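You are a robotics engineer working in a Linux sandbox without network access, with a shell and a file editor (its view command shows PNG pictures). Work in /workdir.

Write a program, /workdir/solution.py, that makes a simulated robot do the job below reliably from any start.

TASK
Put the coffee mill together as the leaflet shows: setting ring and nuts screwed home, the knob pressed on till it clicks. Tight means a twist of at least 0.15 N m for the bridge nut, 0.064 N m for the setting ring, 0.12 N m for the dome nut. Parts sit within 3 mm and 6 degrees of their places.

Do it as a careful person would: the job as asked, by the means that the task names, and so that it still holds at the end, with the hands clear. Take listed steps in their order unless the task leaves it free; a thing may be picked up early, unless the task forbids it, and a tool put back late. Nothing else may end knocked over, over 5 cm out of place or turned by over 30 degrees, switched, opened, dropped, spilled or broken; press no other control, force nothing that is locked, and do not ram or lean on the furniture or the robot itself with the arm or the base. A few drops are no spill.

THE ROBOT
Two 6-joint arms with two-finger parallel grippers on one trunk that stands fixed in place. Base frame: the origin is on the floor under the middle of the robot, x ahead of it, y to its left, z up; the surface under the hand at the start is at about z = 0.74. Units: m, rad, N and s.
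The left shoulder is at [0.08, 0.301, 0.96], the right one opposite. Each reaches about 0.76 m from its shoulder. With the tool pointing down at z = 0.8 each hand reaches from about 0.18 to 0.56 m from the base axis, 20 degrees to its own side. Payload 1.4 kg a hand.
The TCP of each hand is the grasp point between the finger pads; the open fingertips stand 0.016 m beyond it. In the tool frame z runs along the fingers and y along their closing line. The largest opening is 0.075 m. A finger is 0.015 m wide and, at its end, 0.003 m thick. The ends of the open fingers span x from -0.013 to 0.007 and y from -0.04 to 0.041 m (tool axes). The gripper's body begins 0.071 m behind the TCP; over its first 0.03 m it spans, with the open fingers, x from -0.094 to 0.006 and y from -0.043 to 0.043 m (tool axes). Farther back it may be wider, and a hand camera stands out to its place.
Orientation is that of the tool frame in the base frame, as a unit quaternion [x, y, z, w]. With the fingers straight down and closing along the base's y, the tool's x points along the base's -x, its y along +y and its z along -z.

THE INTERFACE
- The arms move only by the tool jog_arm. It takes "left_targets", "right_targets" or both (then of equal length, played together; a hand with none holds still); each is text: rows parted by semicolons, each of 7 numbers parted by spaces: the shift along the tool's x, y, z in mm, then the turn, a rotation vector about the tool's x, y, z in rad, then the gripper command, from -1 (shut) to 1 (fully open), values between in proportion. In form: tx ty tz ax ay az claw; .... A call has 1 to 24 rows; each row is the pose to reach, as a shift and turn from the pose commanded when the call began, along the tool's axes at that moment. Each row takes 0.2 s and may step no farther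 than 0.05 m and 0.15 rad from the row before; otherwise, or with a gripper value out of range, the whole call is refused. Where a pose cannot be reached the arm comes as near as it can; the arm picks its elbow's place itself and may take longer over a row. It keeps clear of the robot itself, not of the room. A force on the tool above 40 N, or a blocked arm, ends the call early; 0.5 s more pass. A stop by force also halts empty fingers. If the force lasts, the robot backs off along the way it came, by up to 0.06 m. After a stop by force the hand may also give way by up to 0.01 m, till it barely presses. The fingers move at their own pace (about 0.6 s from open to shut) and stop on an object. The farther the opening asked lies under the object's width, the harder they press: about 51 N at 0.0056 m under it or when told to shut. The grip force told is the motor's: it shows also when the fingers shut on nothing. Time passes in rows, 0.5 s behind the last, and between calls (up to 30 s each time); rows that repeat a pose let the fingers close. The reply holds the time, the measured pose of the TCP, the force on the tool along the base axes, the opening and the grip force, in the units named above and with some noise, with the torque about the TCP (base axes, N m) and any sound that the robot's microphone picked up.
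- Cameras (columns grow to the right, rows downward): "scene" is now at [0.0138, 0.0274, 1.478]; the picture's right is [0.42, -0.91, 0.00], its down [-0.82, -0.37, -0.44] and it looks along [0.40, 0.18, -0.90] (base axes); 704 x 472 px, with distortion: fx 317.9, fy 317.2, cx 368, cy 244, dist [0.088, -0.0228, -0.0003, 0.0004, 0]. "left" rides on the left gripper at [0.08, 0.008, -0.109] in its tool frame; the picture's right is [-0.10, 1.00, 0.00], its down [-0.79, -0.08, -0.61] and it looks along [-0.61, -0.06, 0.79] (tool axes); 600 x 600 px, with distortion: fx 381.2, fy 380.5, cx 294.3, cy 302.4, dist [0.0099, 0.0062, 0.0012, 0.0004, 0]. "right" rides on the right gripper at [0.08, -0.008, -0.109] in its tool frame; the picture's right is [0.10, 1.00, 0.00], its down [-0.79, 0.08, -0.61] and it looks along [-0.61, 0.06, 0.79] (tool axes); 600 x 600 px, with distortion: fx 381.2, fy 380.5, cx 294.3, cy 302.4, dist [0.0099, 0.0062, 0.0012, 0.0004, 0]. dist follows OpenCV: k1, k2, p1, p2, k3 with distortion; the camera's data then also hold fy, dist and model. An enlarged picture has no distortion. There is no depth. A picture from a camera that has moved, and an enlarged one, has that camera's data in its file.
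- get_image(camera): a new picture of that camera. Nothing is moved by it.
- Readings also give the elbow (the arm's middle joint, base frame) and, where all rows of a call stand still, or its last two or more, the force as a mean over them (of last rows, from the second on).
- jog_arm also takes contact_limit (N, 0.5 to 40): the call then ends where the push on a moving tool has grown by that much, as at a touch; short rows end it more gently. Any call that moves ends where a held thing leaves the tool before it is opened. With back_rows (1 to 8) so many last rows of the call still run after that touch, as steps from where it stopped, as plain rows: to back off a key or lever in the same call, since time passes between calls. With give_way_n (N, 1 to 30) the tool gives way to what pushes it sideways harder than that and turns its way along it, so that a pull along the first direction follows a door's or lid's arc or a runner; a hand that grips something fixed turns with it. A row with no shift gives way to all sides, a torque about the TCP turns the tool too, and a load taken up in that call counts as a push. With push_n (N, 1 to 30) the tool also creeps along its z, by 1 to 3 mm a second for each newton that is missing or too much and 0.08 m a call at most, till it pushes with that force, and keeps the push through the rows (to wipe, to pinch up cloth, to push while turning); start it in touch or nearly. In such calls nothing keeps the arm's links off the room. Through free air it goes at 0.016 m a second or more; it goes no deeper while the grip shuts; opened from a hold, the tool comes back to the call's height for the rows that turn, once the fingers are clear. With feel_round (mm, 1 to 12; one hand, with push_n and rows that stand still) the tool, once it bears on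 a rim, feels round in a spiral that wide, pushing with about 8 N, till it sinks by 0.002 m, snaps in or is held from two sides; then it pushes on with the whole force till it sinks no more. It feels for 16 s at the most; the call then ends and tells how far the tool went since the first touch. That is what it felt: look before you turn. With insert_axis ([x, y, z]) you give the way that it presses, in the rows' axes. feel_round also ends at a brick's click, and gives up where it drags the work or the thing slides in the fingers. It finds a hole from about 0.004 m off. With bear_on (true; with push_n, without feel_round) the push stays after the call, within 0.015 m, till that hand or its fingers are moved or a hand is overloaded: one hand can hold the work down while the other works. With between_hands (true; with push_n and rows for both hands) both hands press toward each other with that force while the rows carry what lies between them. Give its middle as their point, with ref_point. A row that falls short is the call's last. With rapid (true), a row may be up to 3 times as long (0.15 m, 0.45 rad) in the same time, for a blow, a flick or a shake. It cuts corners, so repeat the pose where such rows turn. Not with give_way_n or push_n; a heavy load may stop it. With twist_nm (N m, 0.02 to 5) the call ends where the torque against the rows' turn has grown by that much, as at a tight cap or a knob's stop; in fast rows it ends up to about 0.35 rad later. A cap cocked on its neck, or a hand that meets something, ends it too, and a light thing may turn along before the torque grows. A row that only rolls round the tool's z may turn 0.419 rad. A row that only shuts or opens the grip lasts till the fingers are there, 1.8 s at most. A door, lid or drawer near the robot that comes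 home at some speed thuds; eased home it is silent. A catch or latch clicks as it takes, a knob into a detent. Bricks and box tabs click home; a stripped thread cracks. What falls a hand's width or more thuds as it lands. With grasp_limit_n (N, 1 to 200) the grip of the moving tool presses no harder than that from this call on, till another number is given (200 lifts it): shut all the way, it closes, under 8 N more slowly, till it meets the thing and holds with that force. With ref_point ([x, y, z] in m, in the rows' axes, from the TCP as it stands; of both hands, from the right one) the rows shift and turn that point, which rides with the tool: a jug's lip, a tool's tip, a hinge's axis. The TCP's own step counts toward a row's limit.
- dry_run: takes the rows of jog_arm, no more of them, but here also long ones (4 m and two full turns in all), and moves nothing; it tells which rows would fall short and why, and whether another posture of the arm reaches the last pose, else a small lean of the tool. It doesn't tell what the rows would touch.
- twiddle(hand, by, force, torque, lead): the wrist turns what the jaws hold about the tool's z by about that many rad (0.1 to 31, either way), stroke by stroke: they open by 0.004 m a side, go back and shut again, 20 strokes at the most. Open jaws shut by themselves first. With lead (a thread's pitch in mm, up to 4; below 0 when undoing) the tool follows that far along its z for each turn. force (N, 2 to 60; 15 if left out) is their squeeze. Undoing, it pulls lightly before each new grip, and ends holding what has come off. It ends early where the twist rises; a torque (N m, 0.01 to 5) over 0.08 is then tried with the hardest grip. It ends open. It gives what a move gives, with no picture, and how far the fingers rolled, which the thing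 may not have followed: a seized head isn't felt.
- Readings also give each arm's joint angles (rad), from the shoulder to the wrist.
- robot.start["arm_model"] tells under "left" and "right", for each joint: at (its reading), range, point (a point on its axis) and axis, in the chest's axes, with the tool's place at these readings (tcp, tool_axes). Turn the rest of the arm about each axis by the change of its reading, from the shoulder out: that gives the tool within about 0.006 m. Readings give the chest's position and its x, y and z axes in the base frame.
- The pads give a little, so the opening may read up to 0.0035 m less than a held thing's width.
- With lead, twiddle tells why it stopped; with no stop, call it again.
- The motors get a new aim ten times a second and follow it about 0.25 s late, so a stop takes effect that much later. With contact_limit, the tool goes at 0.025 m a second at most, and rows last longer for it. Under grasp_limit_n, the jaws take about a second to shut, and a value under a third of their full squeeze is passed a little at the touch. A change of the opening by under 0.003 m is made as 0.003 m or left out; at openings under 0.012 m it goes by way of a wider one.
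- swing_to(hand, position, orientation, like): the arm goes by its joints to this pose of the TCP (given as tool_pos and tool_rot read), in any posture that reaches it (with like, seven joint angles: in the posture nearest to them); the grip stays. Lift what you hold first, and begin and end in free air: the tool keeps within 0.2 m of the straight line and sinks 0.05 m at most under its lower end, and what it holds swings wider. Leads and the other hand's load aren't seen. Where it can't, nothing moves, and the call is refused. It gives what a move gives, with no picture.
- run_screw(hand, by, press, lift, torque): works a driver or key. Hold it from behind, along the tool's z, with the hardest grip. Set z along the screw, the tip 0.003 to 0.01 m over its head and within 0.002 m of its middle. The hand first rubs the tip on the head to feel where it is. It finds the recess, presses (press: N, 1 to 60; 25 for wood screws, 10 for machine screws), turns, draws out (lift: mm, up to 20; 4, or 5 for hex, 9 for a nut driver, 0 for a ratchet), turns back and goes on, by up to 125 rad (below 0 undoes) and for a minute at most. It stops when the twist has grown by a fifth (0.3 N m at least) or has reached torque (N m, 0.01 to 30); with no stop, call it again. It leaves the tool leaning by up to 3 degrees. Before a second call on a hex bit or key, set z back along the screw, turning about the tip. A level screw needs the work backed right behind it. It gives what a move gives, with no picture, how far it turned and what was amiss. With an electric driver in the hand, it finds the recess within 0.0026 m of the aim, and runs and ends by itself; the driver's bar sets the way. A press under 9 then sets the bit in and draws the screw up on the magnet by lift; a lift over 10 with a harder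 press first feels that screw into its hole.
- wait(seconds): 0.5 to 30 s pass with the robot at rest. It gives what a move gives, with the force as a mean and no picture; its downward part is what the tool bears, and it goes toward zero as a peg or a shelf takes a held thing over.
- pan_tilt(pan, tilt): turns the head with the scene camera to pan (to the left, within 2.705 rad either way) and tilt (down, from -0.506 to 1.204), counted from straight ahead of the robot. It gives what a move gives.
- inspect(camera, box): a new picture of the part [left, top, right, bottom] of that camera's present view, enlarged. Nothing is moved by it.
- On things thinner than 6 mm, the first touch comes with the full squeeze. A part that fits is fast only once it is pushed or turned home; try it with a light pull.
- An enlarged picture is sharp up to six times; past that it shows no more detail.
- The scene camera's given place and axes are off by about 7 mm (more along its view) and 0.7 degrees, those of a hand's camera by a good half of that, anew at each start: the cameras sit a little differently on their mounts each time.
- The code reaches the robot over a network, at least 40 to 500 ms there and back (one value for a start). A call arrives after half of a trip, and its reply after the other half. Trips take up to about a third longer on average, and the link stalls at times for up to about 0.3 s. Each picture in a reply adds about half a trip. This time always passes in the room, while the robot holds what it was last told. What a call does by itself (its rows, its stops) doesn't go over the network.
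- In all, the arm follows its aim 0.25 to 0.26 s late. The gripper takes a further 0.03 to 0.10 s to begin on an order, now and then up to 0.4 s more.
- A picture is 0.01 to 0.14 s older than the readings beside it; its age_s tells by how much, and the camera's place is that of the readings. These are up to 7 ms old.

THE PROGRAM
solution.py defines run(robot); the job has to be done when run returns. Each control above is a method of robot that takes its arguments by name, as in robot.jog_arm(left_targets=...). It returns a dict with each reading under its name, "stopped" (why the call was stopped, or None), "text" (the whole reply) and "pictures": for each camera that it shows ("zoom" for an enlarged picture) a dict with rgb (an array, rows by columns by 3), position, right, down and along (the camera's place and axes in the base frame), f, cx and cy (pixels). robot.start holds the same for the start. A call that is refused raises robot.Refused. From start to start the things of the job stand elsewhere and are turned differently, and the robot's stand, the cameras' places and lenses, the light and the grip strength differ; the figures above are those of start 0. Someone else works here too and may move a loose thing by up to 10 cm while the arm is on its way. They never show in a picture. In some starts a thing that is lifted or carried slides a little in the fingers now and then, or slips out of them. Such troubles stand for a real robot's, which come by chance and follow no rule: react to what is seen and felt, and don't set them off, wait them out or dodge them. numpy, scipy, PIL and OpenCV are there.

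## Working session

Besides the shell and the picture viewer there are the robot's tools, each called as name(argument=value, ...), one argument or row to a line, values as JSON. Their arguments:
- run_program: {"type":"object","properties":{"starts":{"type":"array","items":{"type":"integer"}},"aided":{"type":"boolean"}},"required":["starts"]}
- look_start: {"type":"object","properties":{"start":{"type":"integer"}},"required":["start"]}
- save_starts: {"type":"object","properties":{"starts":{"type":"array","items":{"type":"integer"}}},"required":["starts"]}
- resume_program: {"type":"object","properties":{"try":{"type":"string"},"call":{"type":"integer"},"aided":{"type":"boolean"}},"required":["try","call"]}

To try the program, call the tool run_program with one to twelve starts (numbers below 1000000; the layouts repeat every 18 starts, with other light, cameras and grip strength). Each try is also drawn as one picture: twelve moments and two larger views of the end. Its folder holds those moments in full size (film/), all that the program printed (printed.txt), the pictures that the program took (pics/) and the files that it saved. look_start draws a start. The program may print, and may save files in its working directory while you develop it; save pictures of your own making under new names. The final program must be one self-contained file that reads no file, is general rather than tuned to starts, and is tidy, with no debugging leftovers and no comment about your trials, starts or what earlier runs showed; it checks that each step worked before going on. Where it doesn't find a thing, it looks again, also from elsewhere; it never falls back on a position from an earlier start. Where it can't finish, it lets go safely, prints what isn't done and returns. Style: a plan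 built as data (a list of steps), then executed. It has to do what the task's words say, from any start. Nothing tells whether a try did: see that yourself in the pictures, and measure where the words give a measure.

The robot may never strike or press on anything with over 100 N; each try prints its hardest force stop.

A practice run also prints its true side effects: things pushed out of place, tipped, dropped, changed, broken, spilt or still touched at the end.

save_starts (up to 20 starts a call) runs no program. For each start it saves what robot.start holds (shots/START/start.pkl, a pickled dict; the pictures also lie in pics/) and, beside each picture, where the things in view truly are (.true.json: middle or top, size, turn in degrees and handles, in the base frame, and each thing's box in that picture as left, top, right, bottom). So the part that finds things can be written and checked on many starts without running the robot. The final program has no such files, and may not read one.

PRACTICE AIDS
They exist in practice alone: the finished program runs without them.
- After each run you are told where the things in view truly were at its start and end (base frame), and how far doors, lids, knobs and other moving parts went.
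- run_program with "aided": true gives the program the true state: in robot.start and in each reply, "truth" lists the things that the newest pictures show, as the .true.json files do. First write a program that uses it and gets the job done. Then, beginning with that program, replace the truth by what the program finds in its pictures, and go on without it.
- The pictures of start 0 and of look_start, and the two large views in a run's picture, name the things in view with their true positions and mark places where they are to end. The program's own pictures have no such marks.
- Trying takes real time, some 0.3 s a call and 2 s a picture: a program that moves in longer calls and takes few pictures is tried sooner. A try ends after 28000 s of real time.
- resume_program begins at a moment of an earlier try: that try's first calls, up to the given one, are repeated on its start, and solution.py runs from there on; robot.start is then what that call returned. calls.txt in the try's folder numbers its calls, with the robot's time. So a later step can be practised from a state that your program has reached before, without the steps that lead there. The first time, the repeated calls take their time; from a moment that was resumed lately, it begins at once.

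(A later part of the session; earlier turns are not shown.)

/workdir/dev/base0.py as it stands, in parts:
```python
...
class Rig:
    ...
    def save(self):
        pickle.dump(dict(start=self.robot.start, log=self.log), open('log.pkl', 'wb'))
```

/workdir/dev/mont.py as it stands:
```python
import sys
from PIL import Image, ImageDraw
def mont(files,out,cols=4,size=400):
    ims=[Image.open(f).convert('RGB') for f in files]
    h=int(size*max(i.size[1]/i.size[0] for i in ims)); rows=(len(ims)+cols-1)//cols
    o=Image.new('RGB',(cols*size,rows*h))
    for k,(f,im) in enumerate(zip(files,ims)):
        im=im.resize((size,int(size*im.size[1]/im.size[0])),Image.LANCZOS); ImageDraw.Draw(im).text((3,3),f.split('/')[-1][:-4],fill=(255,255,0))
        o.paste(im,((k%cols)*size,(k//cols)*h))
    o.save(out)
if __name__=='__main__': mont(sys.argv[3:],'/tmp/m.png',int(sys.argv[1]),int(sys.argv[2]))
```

run_program(
  starts=[1000,1001,1002,1003,1004,1005,1006,1007,1008,1009,1010,1011],
  aided=false,
)

```text
start 1000: the program ran to its end; ended at 2175 s after 1298 calls; force stops 0; side effects: none; picture: runs/039_start1000/film.png
truly, at the start (base frame, m): mill case middle [0.498, 0.117, 0.804], turned 74.0 degrees; grounds drawer middle [0.51, 0.508, 0.772], turned -50.0 degrees; ring burr middle [0.596, 0.35, 0.759], turned 9.0 degrees; burr spindle middle [0.337, 0.556, 0.792], turned 151.0 degrees; mill funnel middle [0.315, 0.48, 0.768], turned 175.0 degrees; bearing bridge middle [0.389, 0.338, 0.763], turned -90.0 degrees; spindle bush middle [0.591, -0.093, 0.757], turned -149.0 degrees; thrust washer middle [0.562, -0.147, 0.76], turned -91.0 degrees; lock washer middle [0.475, -0.068, 0.76], turned -91.0 degrees; mill crank middle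 [0.473, -0.186, 0.772], turned -91.0 degrees; bridge nut middle [0.488, 0.377, 0.755], turned -36.0 degrees; bridge nut middle [0.329, 0.399, 0.755], turned -51.0 degrees; setting ring middle [0.409, -0.145, 0.754], turned -126.0 degrees; dome nut middle [0.422, 0.007, 0.748], turned 141.0 degrees; crank knob middle [0.357, -0.226, 0.762], turned 175.0 degrees; burr parts board middle [0.455, 0.4, 0.749], turned -90.0 degrees
truly, at the end (base frame, m): mill case middle [0.344, 0.147, 0.804], turned 120.0 degrees; grounds drawer middle [0.364, 0.159, 0.772], turned 120.0 degrees; ring burr middle [0.344, 0.147, 0.811], turned -82.0 degrees; burr spindle middle [0.344, 0.147, 0.845], turned 26.0 degrees; mill funnel middle [0.343, 0.148, 0.83], turned 156.0 degrees; bearing bridge middle [0.344, 0.147, 0.852], turned 119.0 degrees; spindle bush middle [0.344, 0.147, 0.857], turned -123.0 degrees; thrust washer middle [0.344, 0.147, 0.866], turned 66.0 degrees; lock washer middle [0.343, 0.146, 0.877], turned -105.0 degrees; mill crank middle [0.324, 0.181, 0.892], turned 120.0 degrees; bridge nut middle [0.319, 0.191, 0.862], turned 138.0 degrees; bridge nut middle [0.369, 0.103, 0.862], turned 164.0 degrees; setting ring middle [0.344, 0.147, 0.871], turned -43.0 degrees; dome nut middle [0.344, 0.147, 0.897], turned -105.0 degrees; crank knob middle [0.303, 0.218, 0.906], turned -147.0 degrees
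Trying again, as no way to bring the ring burr to its place.
The bridge nut 1 is tight, with 0.26 N m.
The bridge nut 2 is tight, with 0.39 N m.
The setting ring is tight, with 0.26 N m.
Trying again, as the lock washer cannot be put there as it is held.
The dome nut is tight, with 0.36 N m.
The mill is put together.

start 1001: the program ran to its end; ended at 1941 s after 1319 calls; force stops 0; side effects: none; picture: runs/039_start1001/film.png
truly, at the start (base frame, m): mill case middle [0.368, 0.23, 0.804], turned 133.0 degrees; grounds drawer middle [0.418, 0.655, 0.77], turned 64.0 degrees; ring burr middle [0.546, 0.5, 0.759], turned -161.0 degrees; burr spindle middle [0.264, 0.486, 0.802], turned -117.0 degrees; mill funnel middle [0.272, 0.578, 0.768], turned 37.0 degrees; bearing bridge middle [0.341, 0.433, 0.763], turned -86.0 degrees; spindle bush middle [0.57, 0.037, 0.757], turned -51.0 degrees; thrust washer middle [0.523, -0.033, 0.76], turned -93.0 degrees; lock washer middle [0.439, 0.049, 0.76], turned -93.0 degrees; mill crank middle [0.434, -0.068, 0.772], turned -93.0 degrees; bridge nut middle [0.548, 0.386, 0.755], turned 143.0 degrees; bridge nut middle [0.265, 0.366, 0.755], turned 91.0 degrees; setting ring middle [0.563, -0.129, 0.754], turned 35.0 degrees; dome nut middle [0.301, -0.116, 0.758], turned 30.0 degrees; crank knob middle [0.341, -0.078, 0.767], turned -93.0 degrees; burr parts board middle [0.403, 0.499, 0.749], turned -86.0 degrees
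truly, at the end (base frame, m): mill case middle [0.335, 0.19, 0.804], turned 106.0 degrees; grounds drawer middle [0.358, 0.196, 0.772], turned 106.0 degrees; ring burr middle [0.335, 0.19, 0.811], turned 2.0 degrees; burr spindle middle [0.335, 0.19, 0.845], turned 13.0 degrees; mill funnel middle [0.334, 0.189, 0.83], turned -25.0 degrees; bearing bridge middle [0.336, 0.19, 0.852], turned 106.0 degrees; spindle bush middle [0.335, 0.19, 0.857], turned -65.0 degrees; thrust washer middle [0.335, 0.19, 0.866], turned -89.0 degrees; lock washer middle [0.336, 0.189, 0.877], turned -80.0 degrees; mill crank middle [0.324, 0.228, 0.892], turned 106.0 degrees; bridge nut middle [0.349, 0.141, 0.862], turned -79.0 degrees; bridge nut middle [0.321, 0.239, 0.862], turned 73.0 degrees; setting ring middle [0.335, 0.19, 0.871], turned 83.0 degrees; dome nut middle [0.335, 0.19, 0.897], turned 109.0 degrees; crank knob middle [0.312, 0.269, 0.906], turned 82.0 degrees; burr parts board middle [0.403, 0.499, 0.749], turned -86.0 degrees
The bridge nut 1 is tight, with 0.32 N m.
The bridge nut 2 is tight, with 0.31 N m.
The setting ring is tight, with 0.24 N m.
The dome nut is tight, with 0.22 N m.
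The mill is put together.

start 1002: the program ran to its end; ended at 2296 s after 1393 calls; force stops 0; side effects: none; picture: runs/039_start1002/film.png
truly, at the start (base frame, m): mill case middle [0.419, 0.003, 0.804], turned 86.0 degrees; grounds drawer middle [0.55, 0.458, 0.77], turned 110.0 degrees; ring burr middle [0.628, 0.291, 0.749], turned -107.0 degrees; burr spindle middle [0.379, 0.362, 0.802], turned 0.0 degrees; mill funnel middle [0.585, 0.151, 0.765], turned -103.0 degrees; bearing bridge middle [0.389, 0.238, 0.763], turned -90.0 degrees; spindle bush middle [0.605, -0.173, 0.757], turned 117.0 degrees; thrust washer middle [0.572, -0.263, 0.76], turned -98.0 degrees; lock washer middle [0.495, -0.174, 0.76], turned -98.0 degrees; mill crank middle [0.479, -0.29, 0.772], turned -98.0 degrees; bridge nut middle [0.457, 0.238, 0.755], turned 159.0 degrees; bridge nut middle [0.401, 0.461, 0.745], turned 178.0 degrees; setting ring middle [0.621, -0.305, 0.754], turned -82.0 degrees; dome nut middle [0.283, -0.179, 0.748], turned -128.0 degrees; crank knob middle [0.394, -0.236, 0.763], turned 166.0 degrees; crank parts board middle [0.479, -0.264, 0.752], turned -98.0 degrees
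truly, at the end (base frame, m): mill case middle [0.335, 0.077, 0.804], turned 105.0 degrees; grounds drawer middle [0.357, 0.083, 0.772], turned 104.0 degrees; ring burr middle [0.334, 0.077, 0.811], turned 116.0 degrees; burr spindle middle [0.335, 0.077, 0.845], turned -169.0 degrees; mill funnel middle [0.333, 0.077, 0.83], turned -67.0 degrees; bearing bridge middle [0.335, 0.077, 0.852], turned 104.0 degrees; spindle bush middle [0.335, 0.077, 0.857], turned -83.0 degrees; lock washer middle [0.335, 0.077, 0.877], turned 52.0 degrees; mill crank middle [0.325, 0.115, 0.892], turned 104.0 degrees; bridge nut middle [0.322, 0.126, 0.862], turned 117.0 degrees; bridge nut middle [0.347, 0.027, 0.862], turned 165.0 degrees; setting ring middle [0.335, 0.077, 0.871], turned -128.0 degrees; dome nut middle [0.335, 0.077, 0.897], turned 113.0 degrees; crank knob middle [0.315, 0.157, 0.906], turned 113.0 degrees
The bridge nut 1 is tight, with 0.30 N m.
The bridge nut 2 is tight, with 0.38 N m.
The setting ring is tight, with 0.22 N m.
The dome nut is tight, with 0.27 N m.
The mill is put together.

start 1003: the program ran to its end; ended at 2480 s after 1548 calls; force stops 0; side effects: none; picture: runs/039_start1003/film.png
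truly, at the start (base frame, m): mill case middle [0.473, 0.107, 0.804], turned -105.0 degrees; grounds drawer middle [0.618, 0.539, 0.771], turned -13.0 degrees; ring burr middle [0.641, 0.35, 0.759], turned 17.0 degrees; burr spindle middle [0.314, 0.22, 0.746], turned 116.0 degrees; mill funnel middle [0.418, 0.511, 0.768], turned -30.0 degrees; bearing bridge middle [0.463, 0.336, 0.763], turned -92.0 degrees; spindle bush middle [0.644, -0.04, 0.757], turned 179.0 degrees; thrust washer middle [0.597, -0.136, 0.76], turned -90.0 degrees; lock washer middle [0.509, -0.058, 0.76], turned -90.0 degrees; mill crank middle [0.509, -0.175, 0.772], turned -90.0 degrees; bridge nut middle [0.404, 0.417, 0.755], turned -4.0 degrees; bridge nut middle [0.575, 0.245, 0.75], turned 14.0 degrees; setting ring middle [0.646, -0.23, 0.754], turned 169.0 degrees; dome nut middle [0.589, -0.306, 0.749], turned 0.0 degrees; crank knob middle [0.402, -0.157, 0.762], turned -116.0 degrees; burr parts board middle [0.532, 0.395, 0.749], turned -92.0 degrees
truly, at the end (base frame, m): mill case middle [0.382, 0.133, 0.804], turned 0.0 degrees; grounds drawer middle [0.383, 0.11, 0.772], turned 0.0 degrees; ring burr middle [0.382, 0.133, 0.811], turned -59.0 degrees; burr spindle middle [0.382, 0.133, 0.845], turned -92.0 degrees; mill funnel middle [0.381, 0.133, 0.83], turned -100.0 degrees; bearing bridge middle [0.382, 0.133, 0.852], turned 179.0 degrees; lock washer middle [0.383, 0.133, 0.877], turned -41.0 degrees; mill crank middle [0.422, 0.132, 0.892], turned 0.0 degrees; bridge nut middle [0.433, 0.133, 0.862], turned -139.0 degrees; bridge nut middle [0.331, 0.133, 0.862], turned 121.0 degrees; setting ring middle [0.382, 0.133, 0.871], turned 45.0 degrees; dome nut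 middle [0.382, 0.133, 0.897], turned -157.0 degrees; crank knob middle [0.464, 0.132, 0.906], turned -117.0 degrees
Trying again, as the spindle is not where it was.
The bridge nut 1 is tight, with 0.34 N m.
The bridge nut 2 is tight, with 0.31 N m.
The setting ring is tight, with 0.19 N m.
The dome nut is tight, with 0.20 N m.
The mill is put together.

start 1004: the program ran to its end; ended at 1545 s after 994 calls; force stops 0; side effects: none; picture: runs/039_start1004/film.png
truly, at the start (base frame, m): mill case middle [0.307, 0.142, 0.804], turned -108.0 degrees; grounds drawer middle [0.404, 0.56, 0.77], turned 150.0 degrees; ring burr middle [0.45, 0.431, 0.759], turned -123.0 degrees; burr spindle middle [0.344, 0.369, 0.802], turned -119.0 degrees; mill funnel middle [0.271, 0.476, 0.768], turned -90.0 degrees; bearing bridge middle [0.289, 0.338, 0.763], turned -90.0 degrees; spindle bush middle [0.475, -0.077, 0.757], turned -105.0 degrees; thrust washer middle [0.454, -0.152, 0.76], turned -105.0 degrees; lock washer middle [0.39, -0.053, 0.76], turned -105.0 degrees; mill crank middle [0.359, -0.167, 0.772], turned -105.0 degrees; bridge nut middle [0.228, 0.398, 0.755], turned -27.0 degrees; setting ring middle [0.413, -0.2, 0.754], turned 131.0 degrees; dome nut middle [0.264, -0.094, 0.758], turned 11.0 degrees; crank knob middle [0.319, -0.106, 0.762], turned 146.0 degrees; crank parts board middle [0.362, -0.141, 0.752], turned -105.0 degrees; burr parts board middle [0.355, 0.4, 0.749], turned -90.0 degrees
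truly, at the end (base frame, m): 
The bridge nut 1 is tight, with 0.29 N m.
The bridge nut 2 is tight, with 0.28 N m.
The setting ring is tight, with 0.23 N m.
Trying again, as the lock washer has slipped out of the fingers.
Trying again, as no way to bring the lock washer to its place.
Trying again, as no way to bring the lock washer to its place.
Trying again, as no way to bring the lock washer to its place.
Trying again, as no way to bring the lock washer to its place.
Trying again, as no way to bring the lock washer to its place.
Trying again, as no way to bring the lock washer to its place.
Stopped, as no way to bring the lock washer to its place. Not done: lock washer, crank, dome nut, knob, drawer

start 1005: the program ran to its end; ended at 2450 s after 1548 calls; force stops 0; side effects: none; picture: runs/039_start1005/film.png
truly, at the start (base frame, m): mill case middle [0.393, 0.212, 0.804], turned 165.0 degrees; grounds drawer middle [0.48, 0.538, 0.772], turned -102.0 degrees; burr spindle middle [0.287, 0.464, 0.802], turned 145.0 degrees; bearing bridge middle [0.339, 0.438, 0.763], turned -90.0 degrees; spindle bush middle [0.575, 0.041, 0.748], turned 35.0 degrees; thrust washer middle [0.504, -0.039, 0.76], turned -88.0 degrees; lock washer middle [0.413, 0.036, 0.76], turned -88.0 degrees; mill crank middle [0.417, -0.081, 0.772], turned -88.0 degrees; bridge nut middle [0.234, 0.456, 0.745], turned 15.0 degrees; bridge nut middle [0.303, 0.548, 0.755], turned -95.0 degrees; setting ring middle [0.569, -0.009, 0.751], turned -166.0 degrees; dome nut middle [0.36, 0.081, 0.758], turned -83.0 degrees; crank knob middle [0.318, -0.049, 0.763], turned 83.0 degrees; crank parts board middle [0.412, -0.056, 0.752], turned -88.0 degrees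; burr parts board middle [0.405, 0.5, 0.749], turned -90.0 degrees
truly, at the end (base frame, m): mill case middle [0.346, 0.188, 0.804], turned 105.0 degrees; ring burr middle [0.346, 0.187, 0.811], turned -10.0 degrees; burr spindle middle [0.346, 0.188, 0.845], turned 50.0 degrees; mill funnel middle [0.346, 0.188, 0.83], turned 151.0 degrees; bearing bridge middle [0.346, 0.188, 0.852], turned -75.0 degrees; mill crank middle [0.377, 0.162, 0.89], turned -40.0 degrees; bridge nut middle [0.359, 0.139, 0.862], turned -48.0 degrees; bridge nut middle [0.333, 0.237, 0.862], turned -151.0 degrees; setting ring middle [0.346, 0.188, 0.872], turned -63.0 degrees; dome nut middle [0.36, 0.182, 0.897], turned -53.0 degrees; crank knob middle [0.31, -0.048, 0.762], turned 144.0 degrees; burr parts board middle [0.405, 0.5, 0.749], turned -90.0 degrees
Trying again, as the bridge has slipped out of the fingers.
The bridge nut 1 is tight, with 0.29 N m.
The bridge nut 2 is tight, with 0.31 N m.
The setting ring is tight, with 0.20 N m.
Trying again, as the dome nut does not go on.
Trying again, as the dome nut does not sit right.
Trying again, as the dome nut is not where it was.
Trying again, as the dome nut is not where it was.
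Trying again, as the dome nut is nowhere to be seen.
Trying again, as the dome nut is nowhere to be seen.
Trying again, as the dome nut is nowhere to be seen.
Stopped, as the dome nut is nowhere to be seen. Not done: dome nut, knob, drawer

start 1006: the program ran to its end; ended at 1854 s after 1254 calls; force stops 0; side effects: none; picture: runs/039_start1006/film.png
truly, at the start (base frame, m): mill case middle [0.345, 0.068, 0.804], turned -127.0 degrees; grounds drawer middle [0.412, 0.408, 0.772], turned -90.0 degrees; ring burr middle [0.498, 0.28, 0.758], turned -64.0 degrees; burr spindle middle [0.227, 0.335, 0.802], turned 110.0 degrees; mill funnel middle [0.262, 0.455, 0.768], turned -50.0 degrees; bearing bridge middle [0.278, 0.278, 0.763], turned -90.0 degrees; spindle bush middle [0.491, -0.146, 0.757], turned 2.0 degrees; thrust washer middle [0.447, -0.186, 0.76], turned -90.0 degrees; lock washer middle [0.359, -0.108, 0.76], turned -90.0 degrees; mill crank middle [0.359, -0.226, 0.772], turned -90.0 degrees; bridge nut middle [0.362, 0.316, 0.755], turned 53.0 degrees; setting ring middle [0.481, -0.274, 0.754], turned 4.0 degrees; dome nut middle [0.482, -0.339, 0.758], turned 0.0 degrees; crank knob middle [0.536, -0.176, 0.752], turned 115.0 degrees; burr parts board middle [0.343, 0.34, 0.749], turned -90.0 degrees; crank parts board middle [0.355, -0.2, 0.752], turned -90.0 degrees
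truly, at the end (base frame, m): mill case middle [0.34, 0.091, 0.804], turned 120.0 degrees; grounds drawer middle [0.359, 0.103, 0.772], turned 120.0 degrees; ring burr middle [0.34, 0.091, 0.811], turned 20.0 degrees; burr spindle middle [0.339, 0.091, 0.845], turned -63.0 degrees; mill funnel middle [0.34, 0.092, 0.83], turned -91.0 degrees; bearing bridge middle [0.339, 0.091, 0.852], turned -60.0 degrees; spindle bush middle [0.339, 0.091, 0.857], turned 2.0 degrees; thrust washer middle [0.339, 0.091, 0.866], turned 105.0 degrees; lock washer middle [0.339, 0.091, 0.877], turned -9.0 degrees; mill crank middle [0.319, 0.125, 0.892], turned 120.0 degrees; bridge nut middle [0.314, 0.135, 0.862], turned 143.0 degrees; bridge nut middle [0.365, 0.047, 0.862], turned -95.0 degrees; setting ring middle [0.339, 0.091, 0.871], turned 57.0 degrees; dome nut middle [0.339, 0.091, 0.897], turned -51.0 degrees; crank knob middle [0.298, 0.162, 0.906], turned 59.0 degrees
The bridge nut 1 is tight, with 0.32 N m.
The bridge nut 2 is tight, with 0.34 N m.
The setting ring is tight, with 0.21 N m.
The dome nut is tight, with 0.21 N m.
The mill is put together.

start 1007: the program ran to its end; ended at 1990 s after 1299 calls; force stops 0; side effects: none; picture: runs/039_start1007/film.png
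truly, at the start (base frame, m): mill case middle [0.348, 0.205, 0.804], turned -102.0 degrees; grounds drawer middle [0.431, 0.599, 0.771], turned 10.0 degrees; ring burr middle [0.445, 0.402, 0.759], turned 31.0 degrees; burr spindle middle [0.232, 0.316, 0.802], turned 146.0 degrees; bearing bridge middle [0.289, 0.388, 0.763], turned -90.0 degrees; spindle bush middle [0.439, -0.045, 0.757], turned 85.0 degrees; thrust washer middle [0.447, -0.086, 0.76], turned -90.0 degrees; lock washer middle [0.359, -0.008, 0.76], turned -90.0 degrees; mill crank middle [0.359, -0.126, 0.772], turned -90.0 degrees; bridge nut middle [0.23, 0.461, 0.755], turned -15.0 degrees; bridge nut middle [0.333, 0.499, 0.755], turned -64.0 degrees; setting ring middle [0.555, -0.156, 0.744], turned 67.0 degrees; dome nut middle [0.238, 0.056, 0.748], turned 156.0 degrees; crank knob middle [0.479, -0.169, 0.763], turned 66.0 degrees; crank parts board middle [0.355, -0.1, 0.752], turned -90.0 degrees; burr parts board middle [0.355, 0.45, 0.749], turned -90.0 degrees
truly, at the end (base frame, m): mill case middle [0.341, 0.158, 0.804], turned 120.0 degrees; grounds drawer middle [0.361, 0.17, 0.772], turned 120.0 degrees; ring burr middle [0.341, 0.158, 0.811], turned -89.0 degrees; burr spindle middle [0.341, 0.158, 0.845], turned -154.0 degrees; mill funnel middle [0.341, 0.159, 0.83], turned -13.0 degrees; bearing bridge middle [0.341, 0.157, 0.852], turned 120.0 degrees; spindle bush middle [0.341, 0.158, 0.857], turned -135.0 degrees; thrust washer middle [0.341, 0.158, 0.866], turned 162.0 degrees; lock washer middle [0.341, 0.157, 0.877], turned 24.0 degrees; mill crank middle [0.322, 0.192, 0.892], turned 119.0 degrees; bridge nut middle [0.367, 0.114, 0.862], turned 100.0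 degrees; bridge nut middle [0.316, 0.202, 0.862], turned 158.0 degrees; setting ring middle [0.341, 0.158, 0.871], turned 67.0 degrees; dome nut middle [0.341, 0.158, 0.897], turned -16.0 degrees; crank knob middle [0.301, 0.229, 0.906], turned 126.0 degrees; burr parts board middle [0.355, 0.45, 0.749], turned -90.0 degrees
The bridge nut 1 is tight, with 0.29 N m.
The bridge nut 2 is tight, with 0.34 N m.
The setting ring is tight, with 0.18 N m.
The dome nut is tight, with 0.26 N m.
The mill is put together.

start 1008: the program ran to its end; ended at 2165 s after 1363 calls; force stops 0; side effects: none; picture: runs/039_start1008/film.png
truly, at the start (base frame, m): mill case middle [0.363, 0.273, 0.804], turned 85.0 degrees; grounds drawer middle [0.424, 0.607, 0.772], turned 177.0 degrees; ring burr middle [0.523, 0.431, 0.756], turned 78.0 degrees; burr spindle middle [0.409, 0.471, 0.802], turned 88.0 degrees; mill funnel middle [0.291, 0.626, 0.768], turned -31.0 degrees; bearing bridge middle [0.3, 0.466, 0.763], turned -96.0 degrees; spindle bush middle [0.545, 0.053, 0.748], turned 114.0 degrees; thrust washer middle [0.444, -0.07, 0.76], turned -95.0 degrees; lock washer middle [0.363, 0.015, 0.76], turned -95.0 degrees; mill crank middle [0.354, -0.103, 0.772], turned -95.0 degrees; bridge nut middle [0.237, 0.395, 0.755], turned 159.0 degrees; setting ring middle [0.499, -0.041, 0.754], turned -84.0 degrees; dome nut middle [0.192, -0.048, 0.748], turned -31.0 degrees; crank knob middle [0.311, -0.018, 0.762], turned 139.0 degrees; crank parts board middle [0.352, -0.077, 0.752], turned -95.0 degrees; burr parts board middle [0.372, 0.521, 0.749], turned -96.0 degrees
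truly, at the end (base frame, m): mill case middle [0.355, 0.166, 0.804], turned 105.0 degrees; grounds drawer middle [0.377, 0.173, 0.772], turned 105.0 degrees; ring burr middle [0.354, 0.167, 0.811], turned -110.0 degrees; burr spindle middle [0.355, 0.166, 0.845], turned -78.0 degrees; mill funnel middle [0.354, 0.167, 0.83], turned 163.0 degrees; bearing bridge middle [0.355, 0.167, 0.852], turned 104.0 degrees; spindle bush middle [0.355, 0.167, 0.857], turned 65.0 degrees; thrust washer middle [0.355, 0.167, 0.866], turned 94.0 degrees; lock washer middle [0.355, 0.166, 0.877], turned -100.0 degrees; mill crank middle [0.345, 0.204, 0.892], turned 105.0 degrees; bridge nut middle [0.368, 0.117, 0.862], turned -5.0 degrees; bridge nut middle [0.342, 0.216, 0.862], turned 99.0 degrees; setting ring middle [0.355, 0.166, 0.871], turned 64.0 degrees; dome nut middle [0.355, 0.166, 0.897], turned -116.0 degrees; crank knob middle [0.334, 0.245, 0.906], turned -56.0 degrees; burr parts board middle [0.372, 0.521, 0.749], turned -96.0 degrees
Trying again, as the bush has slipped out of the fingers.
The bridge nut 1 is tight, with 0.32 N m.
The bridge nut 2 is tight, with 0.28 N m.
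The setting ring is tight, with 0.23 N m.
Trying again, as no way to bring the dome nut to its place.
Trying again, as the dome nut is not where it was.
The dome nut is tight, with 0.22 N m.
The mill is put together.

start 1009: the program ran to its end; ended at 1829 s after 1311 calls; force stops 0; side effects: none; picture: runs/039_start1009/film.png
truly, at the start (base frame, m): mill case middle [0.369, 0.24, 0.804], turned -130.0 degrees; grounds drawer middle [0.409, 0.624, 0.772], turned -45.0 degrees; ring burr middle [0.526, 0.393, 0.755], turned 30.0 degrees; burr spindle middle [0.39, 0.445, 0.802], turned -79.0 degrees; mill funnel middle [0.219, 0.617, 0.768], turned -80.0 degrees; bearing bridge middle [0.293, 0.436, 0.763], turned -89.0 degrees; spindle bush middle [0.532, 0.053, 0.748], turned 38.0 degrees; thrust washer middle [0.44, -0.021, 0.76], turned -89.0 degrees; lock washer middle [0.351, 0.056, 0.76], turned -89.0 degrees; mill crank middle [0.352, -0.062, 0.772], turned -89.0 degrees; bridge nut middle [0.441, 0.377, 0.755], turned 120.0 degrees; bridge nut middle [0.188, 0.456, 0.745], turned -69.0 degrees; setting ring middle [0.538, -0.095, 0.744], turned 95.0 degrees; dome nut middle [0.385, 0.067, 0.758], turned -173.0 degrees; crank knob middle [0.281, -0.069, 0.763], turned -107.0 degrees; burr parts board middle [0.358, 0.5, 0.749], turned -89.0 degrees
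truly, at the end (base frame, m): mill case middle [0.337, 0.2, 0.804], turned 122.0 degrees; grounds drawer middle [0.356, 0.212, 0.772], turned 122.0 degrees; ring burr middle [0.337, 0.201, 0.811], turned 91.0 degrees; burr spindle middle [0.337, 0.2, 0.845], turned 119.0 degrees; mill funnel middle [0.336, 0.201, 0.83], turned -139.0 degrees; bearing bridge middle [0.337, 0.2, 0.852], turned 121.0 degrees; spindle bush middle [0.337, 0.2, 0.857], turned 0.0 degrees; lock washer middle [0.336, 0.2, 0.877], turned -8.0 degrees; mill crank middle [0.316, 0.234, 0.892], turned 122.0 degrees; bridge nut middle [0.31, 0.244, 0.862], turned 69.0 degrees; bridge nut middle [0.364, 0.157, 0.862], turned 8.0 degrees; setting ring middle [0.337, 0.2, 0.871], turned 67.0 degrees; dome nut middle [0.337, 0.2, 0.897], turned -13.0 degrees; crank knob middle [0.293, 0.269, 0.906], turned 34.0 degrees; burr parts board middle [0.358, 0.5, 0.749], turned -89.0 degrees
The bridge nut 1 is tight, with 0.34 N m.
The bridge nut 2 is tight, with 0.28 N m.
The setting ring is tight, with 0.17 N m.
The dome nut is tight, with 0.28 N m.
The mill is put together.

start 1010: the program ran to its end; ended at 2389 s after 1419 calls; force stops 0; side effects: none; picture: runs/039_start1010/film.png
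truly, at the start (base frame, m): mill case middle [0.319, 0.157, 0.804], turned 70.0 degrees; grounds drawer middle [0.496, 0.599, 0.771], turned 2.0 degrees; ring burr middle [0.577, 0.438, 0.755], turned 179.0 degrees; burr spindle middle [0.482, 0.5, 0.802], turned -20.0 degrees; mill funnel middle [0.523, 0.29, 0.763], turned 126.0 degrees; bearing bridge middle [0.349, 0.381, 0.763], turned -86.0 degrees; spindle bush middle [0.525, -0.003, 0.757], turned -163.0 degrees; thrust washer middle [0.505, -0.086, 0.76], turned -89.0 degrees; lock washer middle [0.416, -0.01, 0.76], turned -89.0 degrees; mill crank middle [0.418, -0.127, 0.772], turned -89.0 degrees; bridge nut middle [0.284, 0.29, 0.75], turned 114.0 degrees; bridge nut middle [0.257, 0.375, 0.75], turned -173.0 degrees; setting ring middle [0.467, -0.144, 0.754], turned 96.0 degrees; dome nut middle [0.422, 0.047, 0.748], turned -130.0 degrees; crank knob middle [0.344, -0.167, 0.763], turned 32.0 degrees; burr parts board middle [0.411, 0.448, 0.749], turned -86.0 degrees
truly, at the end (base frame, m): mill case middle [0.339, 0.158, 0.804], turned 89.0 degrees; grounds drawer middle [0.362, 0.158, 0.772], turned 89.0 degrees; ring burr middle [0.339, 0.158, 0.811], turned -93.0 degrees; burr spindle middle [0.339, 0.158, 0.845], turned 86.0 degrees; mill funnel middle [0.339, 0.158, 0.83], turned 160.0 degrees; bearing bridge middle [0.339, 0.158, 0.852], turned -91.0 degrees; spindle bush middle [0.339, 0.158, 0.857], turned -156.0 degrees; thrust washer middle [0.339, 0.158, 0.866], turned -173.0 degrees; lock washer middle [0.339, 0.157, 0.877], turned 49.0 degrees; mill crank middle [0.34, 0.197, 0.892], turned 89.0 degrees; bridge nut middle [0.339, 0.107, 0.862], turned 68.0 degrees; bridge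 nut middle [0.34, 0.209, 0.862], turned 77.0 degrees; setting ring middle [0.339, 0.158, 0.871], turned -36.0 degrees; dome nut middle [0.339, 0.158, 0.897], turned -91.0 degrees; crank knob middle [0.34, 0.24, 0.906], turned -111.0 degrees
The bridge nut 1 is tight, with 0.34 N m.
The bridge nut 2 is tight, with 0.36 N m.
The setting ring is tight, with 0.30 N m.
The dome nut is tight, with 0.24 N m.
The mill is put together.

start 1011: the program ran to its end; ended at 2092 s after 1264 calls; force stops 0; side effects: none; picture: runs/039_start1011/film.png
truly, at the start (base frame, m): mill case middle [0.362, 0.096, 0.804], turned -84.0 degrees; grounds drawer middle [0.429, 0.395, 0.772], turned -94.0 degrees; ring burr middle [0.446, 0.298, 0.759], turned -78.0 degrees; burr spindle middle [0.377, 0.269, 0.802], turned -108.0 degrees; mill funnel middle [0.278, 0.413, 0.768], turned -94.0 degrees; bearing bridge middle [0.286, 0.274, 0.763], turned -94.0 degrees; spindle bush middle [0.494, -0.133, 0.757], turned 25.0 degrees; thrust washer middle [0.447, -0.186, 0.76], turned -90.0 degrees; lock washer middle [0.359, -0.108, 0.76], turned -90.0 degrees; mill crank middle [0.359, -0.225, 0.772], turned -90.0 degrees; bridge nut middle [0.212, 0.175, 0.745], turned -21.0 degrees; setting ring middle [0.553, -0.252, 0.744], turned 69.0 degrees; dome nut middle [0.222, -0.197, 0.758], turned 149.0 degrees; crank knob middle [0.267, -0.24, 0.767], turned -90.0 degrees; crank parts board middle [0.355, -0.2, 0.752], turned -90.0 degrees; burr parts board middle [0.356, 0.332, 0.749], turned -94.0 degrees
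truly, at the end (base frame, m): mill case middle [0.34, 0.09, 0.804], turned 120.0 degrees; grounds drawer middle [0.361, 0.101, 0.772], turned 119.0 degrees; ring burr middle [0.34, 0.09, 0.811], turned 170.0 degrees; burr spindle middle [0.34, 0.089, 0.845], turned 116.0 degrees; mill funnel middle [0.34, 0.09, 0.83], turned 4.0 degrees; bearing bridge middle [0.34, 0.09, 0.852], turned 120.0 degrees; spindle bush middle [0.34, 0.09, 0.857], turned 46.0 degrees; thrust washer middle [0.34, 0.089, 0.866], turned -89.0 degrees; lock washer middle [0.34, 0.09, 0.877], turned 171.0 degrees; mill crank middle [0.321, 0.124, 0.892], turned 119.0 degrees; bridge nut middle [0.366, 0.046, 0.862], turned 27.0 degrees; bridge nut middle [0.315, 0.134, 0.862], turned -7.0 degrees; setting ring middle [0.34, 0.089, 0.871], turned 139.0 degrees; dome nut middle [0.34, 0.089, 0.897], turned -60.0 degrees; crank knob middle [0.3, 0.161, 0.906], turned -37.0 degrees
The bridge nut 1 is tight, with 0.39 N m.
The bridge nut 2 is tight, with 0.31 N m.
The setting ring is tight, with 0.13 N m.
The dome nut is tight, with 0.22 N m.
The mill is put together.
```

```bash
cd /workdir
cp solution.py dev/solution_039.py; ls runs/039_start1004 runs/039_start1004/film; ls -lt --time-style=full-iso runs/ | head -14; tail -5 runs/039_start1004/calls.txt | cut -c1-200; ls runs/039_start1004/pics/*.png | sort -t/ -k4 -n | tail -45 | xargs -n1 basename | tr '\n' ' '
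```

```text
runs/039_start1004:
calls.txt
film
film.png
pics
printed.txt
solution.py

runs/039_start1004/film:
00_0s.png
01_46s.png
02_88s.png
03_151s.png
04_244s.png
05_393s.png
06_554s.png
07_762s.png
08_942s.png
09_1159s.png
10_1357s.png
11_1545s.png
total 488
drwxr-xr-x 4 agent agent 4096 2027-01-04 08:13:17.238117846 +0000 039_start1010
drwxr-xr-x 4 agent agent 4096 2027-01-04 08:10:51.730111709 +0000 039_start1003
drwxr-xr-x 4 agent agent 4096 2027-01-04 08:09:41.750108757 +0000 039_start1008
drwxr-xr-x 4 agent agent 4096 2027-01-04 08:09:07.490107312 +0000 039_start1007
drwxr-xr-x 4 agent agent 4096 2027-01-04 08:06:47.802101420 +0000 039_start1002
drwxr-xr-x 4 agent agent 4096 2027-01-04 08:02:28.894090500 +0000 039_start1000
drwxr-xr-x 4 agent agent 4096 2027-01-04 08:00:08.818084592 +0000 039_start1011
drwxr-xr-x 4 agent agent 4096 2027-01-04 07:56:37.474075678 +0000 039_start1001
drwxr-xr-x 4 agent agent 4096 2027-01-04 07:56:00.066074100 +0000 039_start1009
drwxr-xr-x 4 agent agent 4096 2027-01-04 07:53:55.706068855 +0000 039_start1005
drwxr-xr-x 4 agent agent 4096 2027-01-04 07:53:18.898067302 +0000 039_start1006
drwxr-xr-x 4 agent agent 4096 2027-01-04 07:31:22.818011792 +0000 039_start1004
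drwxr-xr-x 7 agent agent 4096 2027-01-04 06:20:38.273832764 +0000 038_start211
989 1534.6 s get_image
990 1534.9 s inspect
991 1535.9 s swing_to
992 1542.7 s jog_arm
993 1545.3 s jog_arm
954_zoom.png 962_left.png 963_zoom.png 968_scene.png 969_zoom.png 970_zoom.png 971_zoom.png 972_zoom.png 973_zoom.png 974_zoom.png 975_zoom.png 976_zoom.png 977_zoom.png 978_zoom.png 979_zoom.png 980_zoom.png 981_zoom.png 982_zoom.png 983_zoom.png 984_zoom.png 985_zoom.png 986_zoom.png 987_zoom.png 988_zoom.png 992_left.png 993_left.png 994_zoom.png 1001_left.png 1002_left.png 1003_zoom.png 1010_left.png 1011_left.png 1012_zoom.png 1020_left.png 1021_left.png 1022_zoom.png 1029_left.png 1030_left.png 1031_zoom.png 1039_left.png 1040_left.png 1041_zoom.png 1050_left.png 1051_left.png 1052_zoom.png 
```

```bash
cd /workdir/runs/039_start1004/pics && ls *.png | sort -n | awk -F_ '$1>=935 && $1<=965' | tr '\n' ' '; python3 /workdir/dev/mont.py 4 400 954_zoom.png 962_left.png 963_zoom.png 968_scene.png 992_left.png 994_zoom.png 1001_left.png 1012_zoom.png
```

```text
938_left.png 939_zoom.png 941_zoom.png 943_zoom.png 945_zoom.png 954_zoom.png 962_left.png 963_zoom.png 
```

View /tmp/m.png

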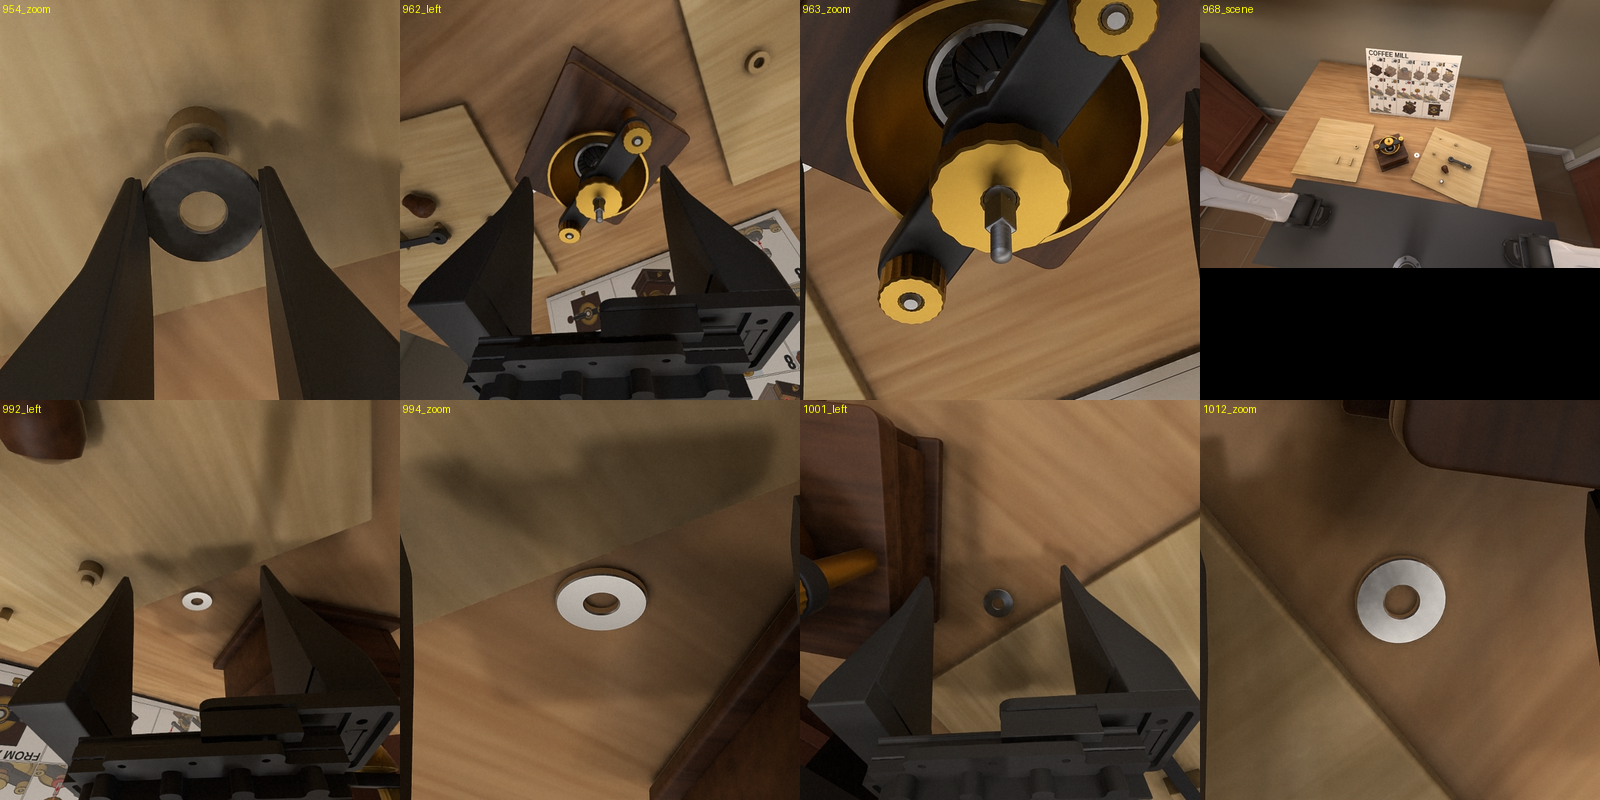

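```bash
cd /workdir/runs/039_start1005/pics && ls *.png | sort -n | awk -F_ '$1>=1090 && $1<=1330' | sed 's/_zoom.png//; s/.png//' | tr '\n' ' '
```

```text
1090 1093 1095 1097 1099 1101 1103 1111 1117 1125 1134 1136 1144 1152 1161 1170 1172 1180 1188 1192 1194 1196 1198 1202 1204 1207 1209 1215 1217 1219 1221 1223 1225 1227 1229 1231 1233 1235 1242 1244 1246 1249 1253 1256 1259_left 1260 1263_left 1264 1269_left 1270 1278_left 1279 1286_left 1287 1292_scene 1293 1294 1295 1296 1297 1298 1299 1300 1301 1302 1303 1304 1305 1306 1307 1308 1309 1310 1311 1312 1315_left 1316 1320_scene 1321 1322 1323 1324 1325 1326 1327 1328 1329 1330 
```

```bash
cd /workdir/runs/039_start1005/pics && ls *.png | sort -n | awk -F_ '$1>=1020 && $1<=1090' | sed 's/_zoom.png//; s/.png//' | tr '\n' ' '; python3 /workdir/dev/mont.py 6 270 $(for n in 1090 1093 1099 1103 1111 1134 1170 1192 1198 1202 1207 1215 1219 1223 1229 1233 1235 1242 1244 1246 1249 1253 1256 1260; do echo ${n}_zoom.png; done)
```

```text
1020 1024 1028 1030 1032 1035 1038 1041 1045_left 1046 1048 1050 1052 1059 1064 1066 1069 1072 1074 1076 1080 1082 1084 1090 
```

View /tmp/m.png

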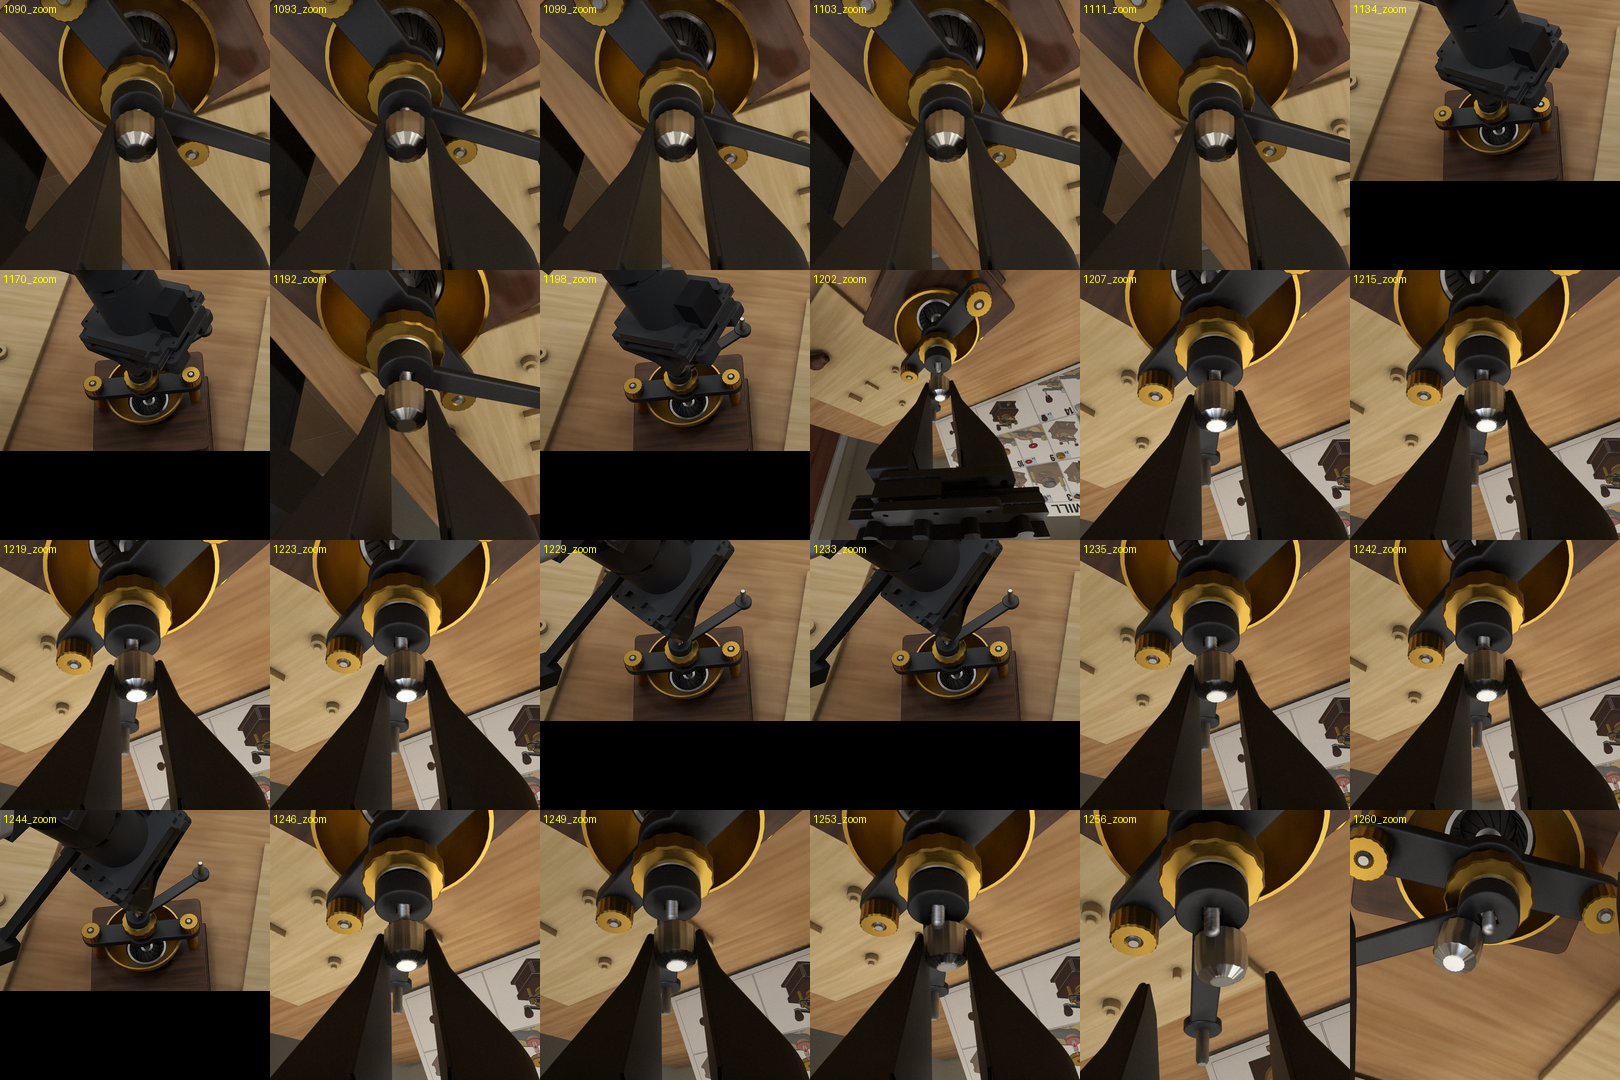

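```bash
cd /workdir/runs/039_start1005/pics && python3 - <<'E'
from PIL import Image,ImageDraw
import numpy as np
items=[(1046,0,0,600),(1052,0,0,600),(1059,0,0,600),(1064,130,130,340),(1066,130,130,340),(1069,130,130,340),(1074,130,130,340),(1076,130,130,340),(1090,130,130,340),(1192,130,130,340),(1207,130,130,340),(1215,130,130,340),(1242,130,130,340),(1249,130,130,340),(1253,130,130,340)]
S=320;o=Image.new('RGB',(5*S,3*S))
for k,(n,x,y,s) in enumerate(items):
    im=Image.open(f'{n}_zoom.png').convert('RGB').crop((x,y,x+s,y+s)).resize((S,S),Image.LANCZOS); im=Image.fromarray((255*(np.array(im)/255)**.65).astype(np.uint8)); ImageDraw.Draw(im).text((3,3),str(n),fill=(255,255,0)); o.paste(im,(k%5*S,k//5*S))
o.save('/tmp/m.png')
E
cat 1207_zoom.json | head -c 600; sed -n '1150,1156p' ../calls.txt
```

```text
{"position": [0.2578, 0.2512, 0.9912], "right": [0.5978, 0.8003, 0.045], "down": [0.4037, -0.349, 0.8457], "along": [0.6926, -0.4874, -0.5317], "f": 761.9, "cx": 314.6, "cy": 382.7, "age_s": 0.038}1150 1745.5 s inspect
1151 1748.1 s jog_arm
1152 1748.3 s inspect
1153 1749.8 s jog_arm
1154 1750.0 s inspect
1155 1752.5 s jog_arm
1156 1752.7 s inspect
```

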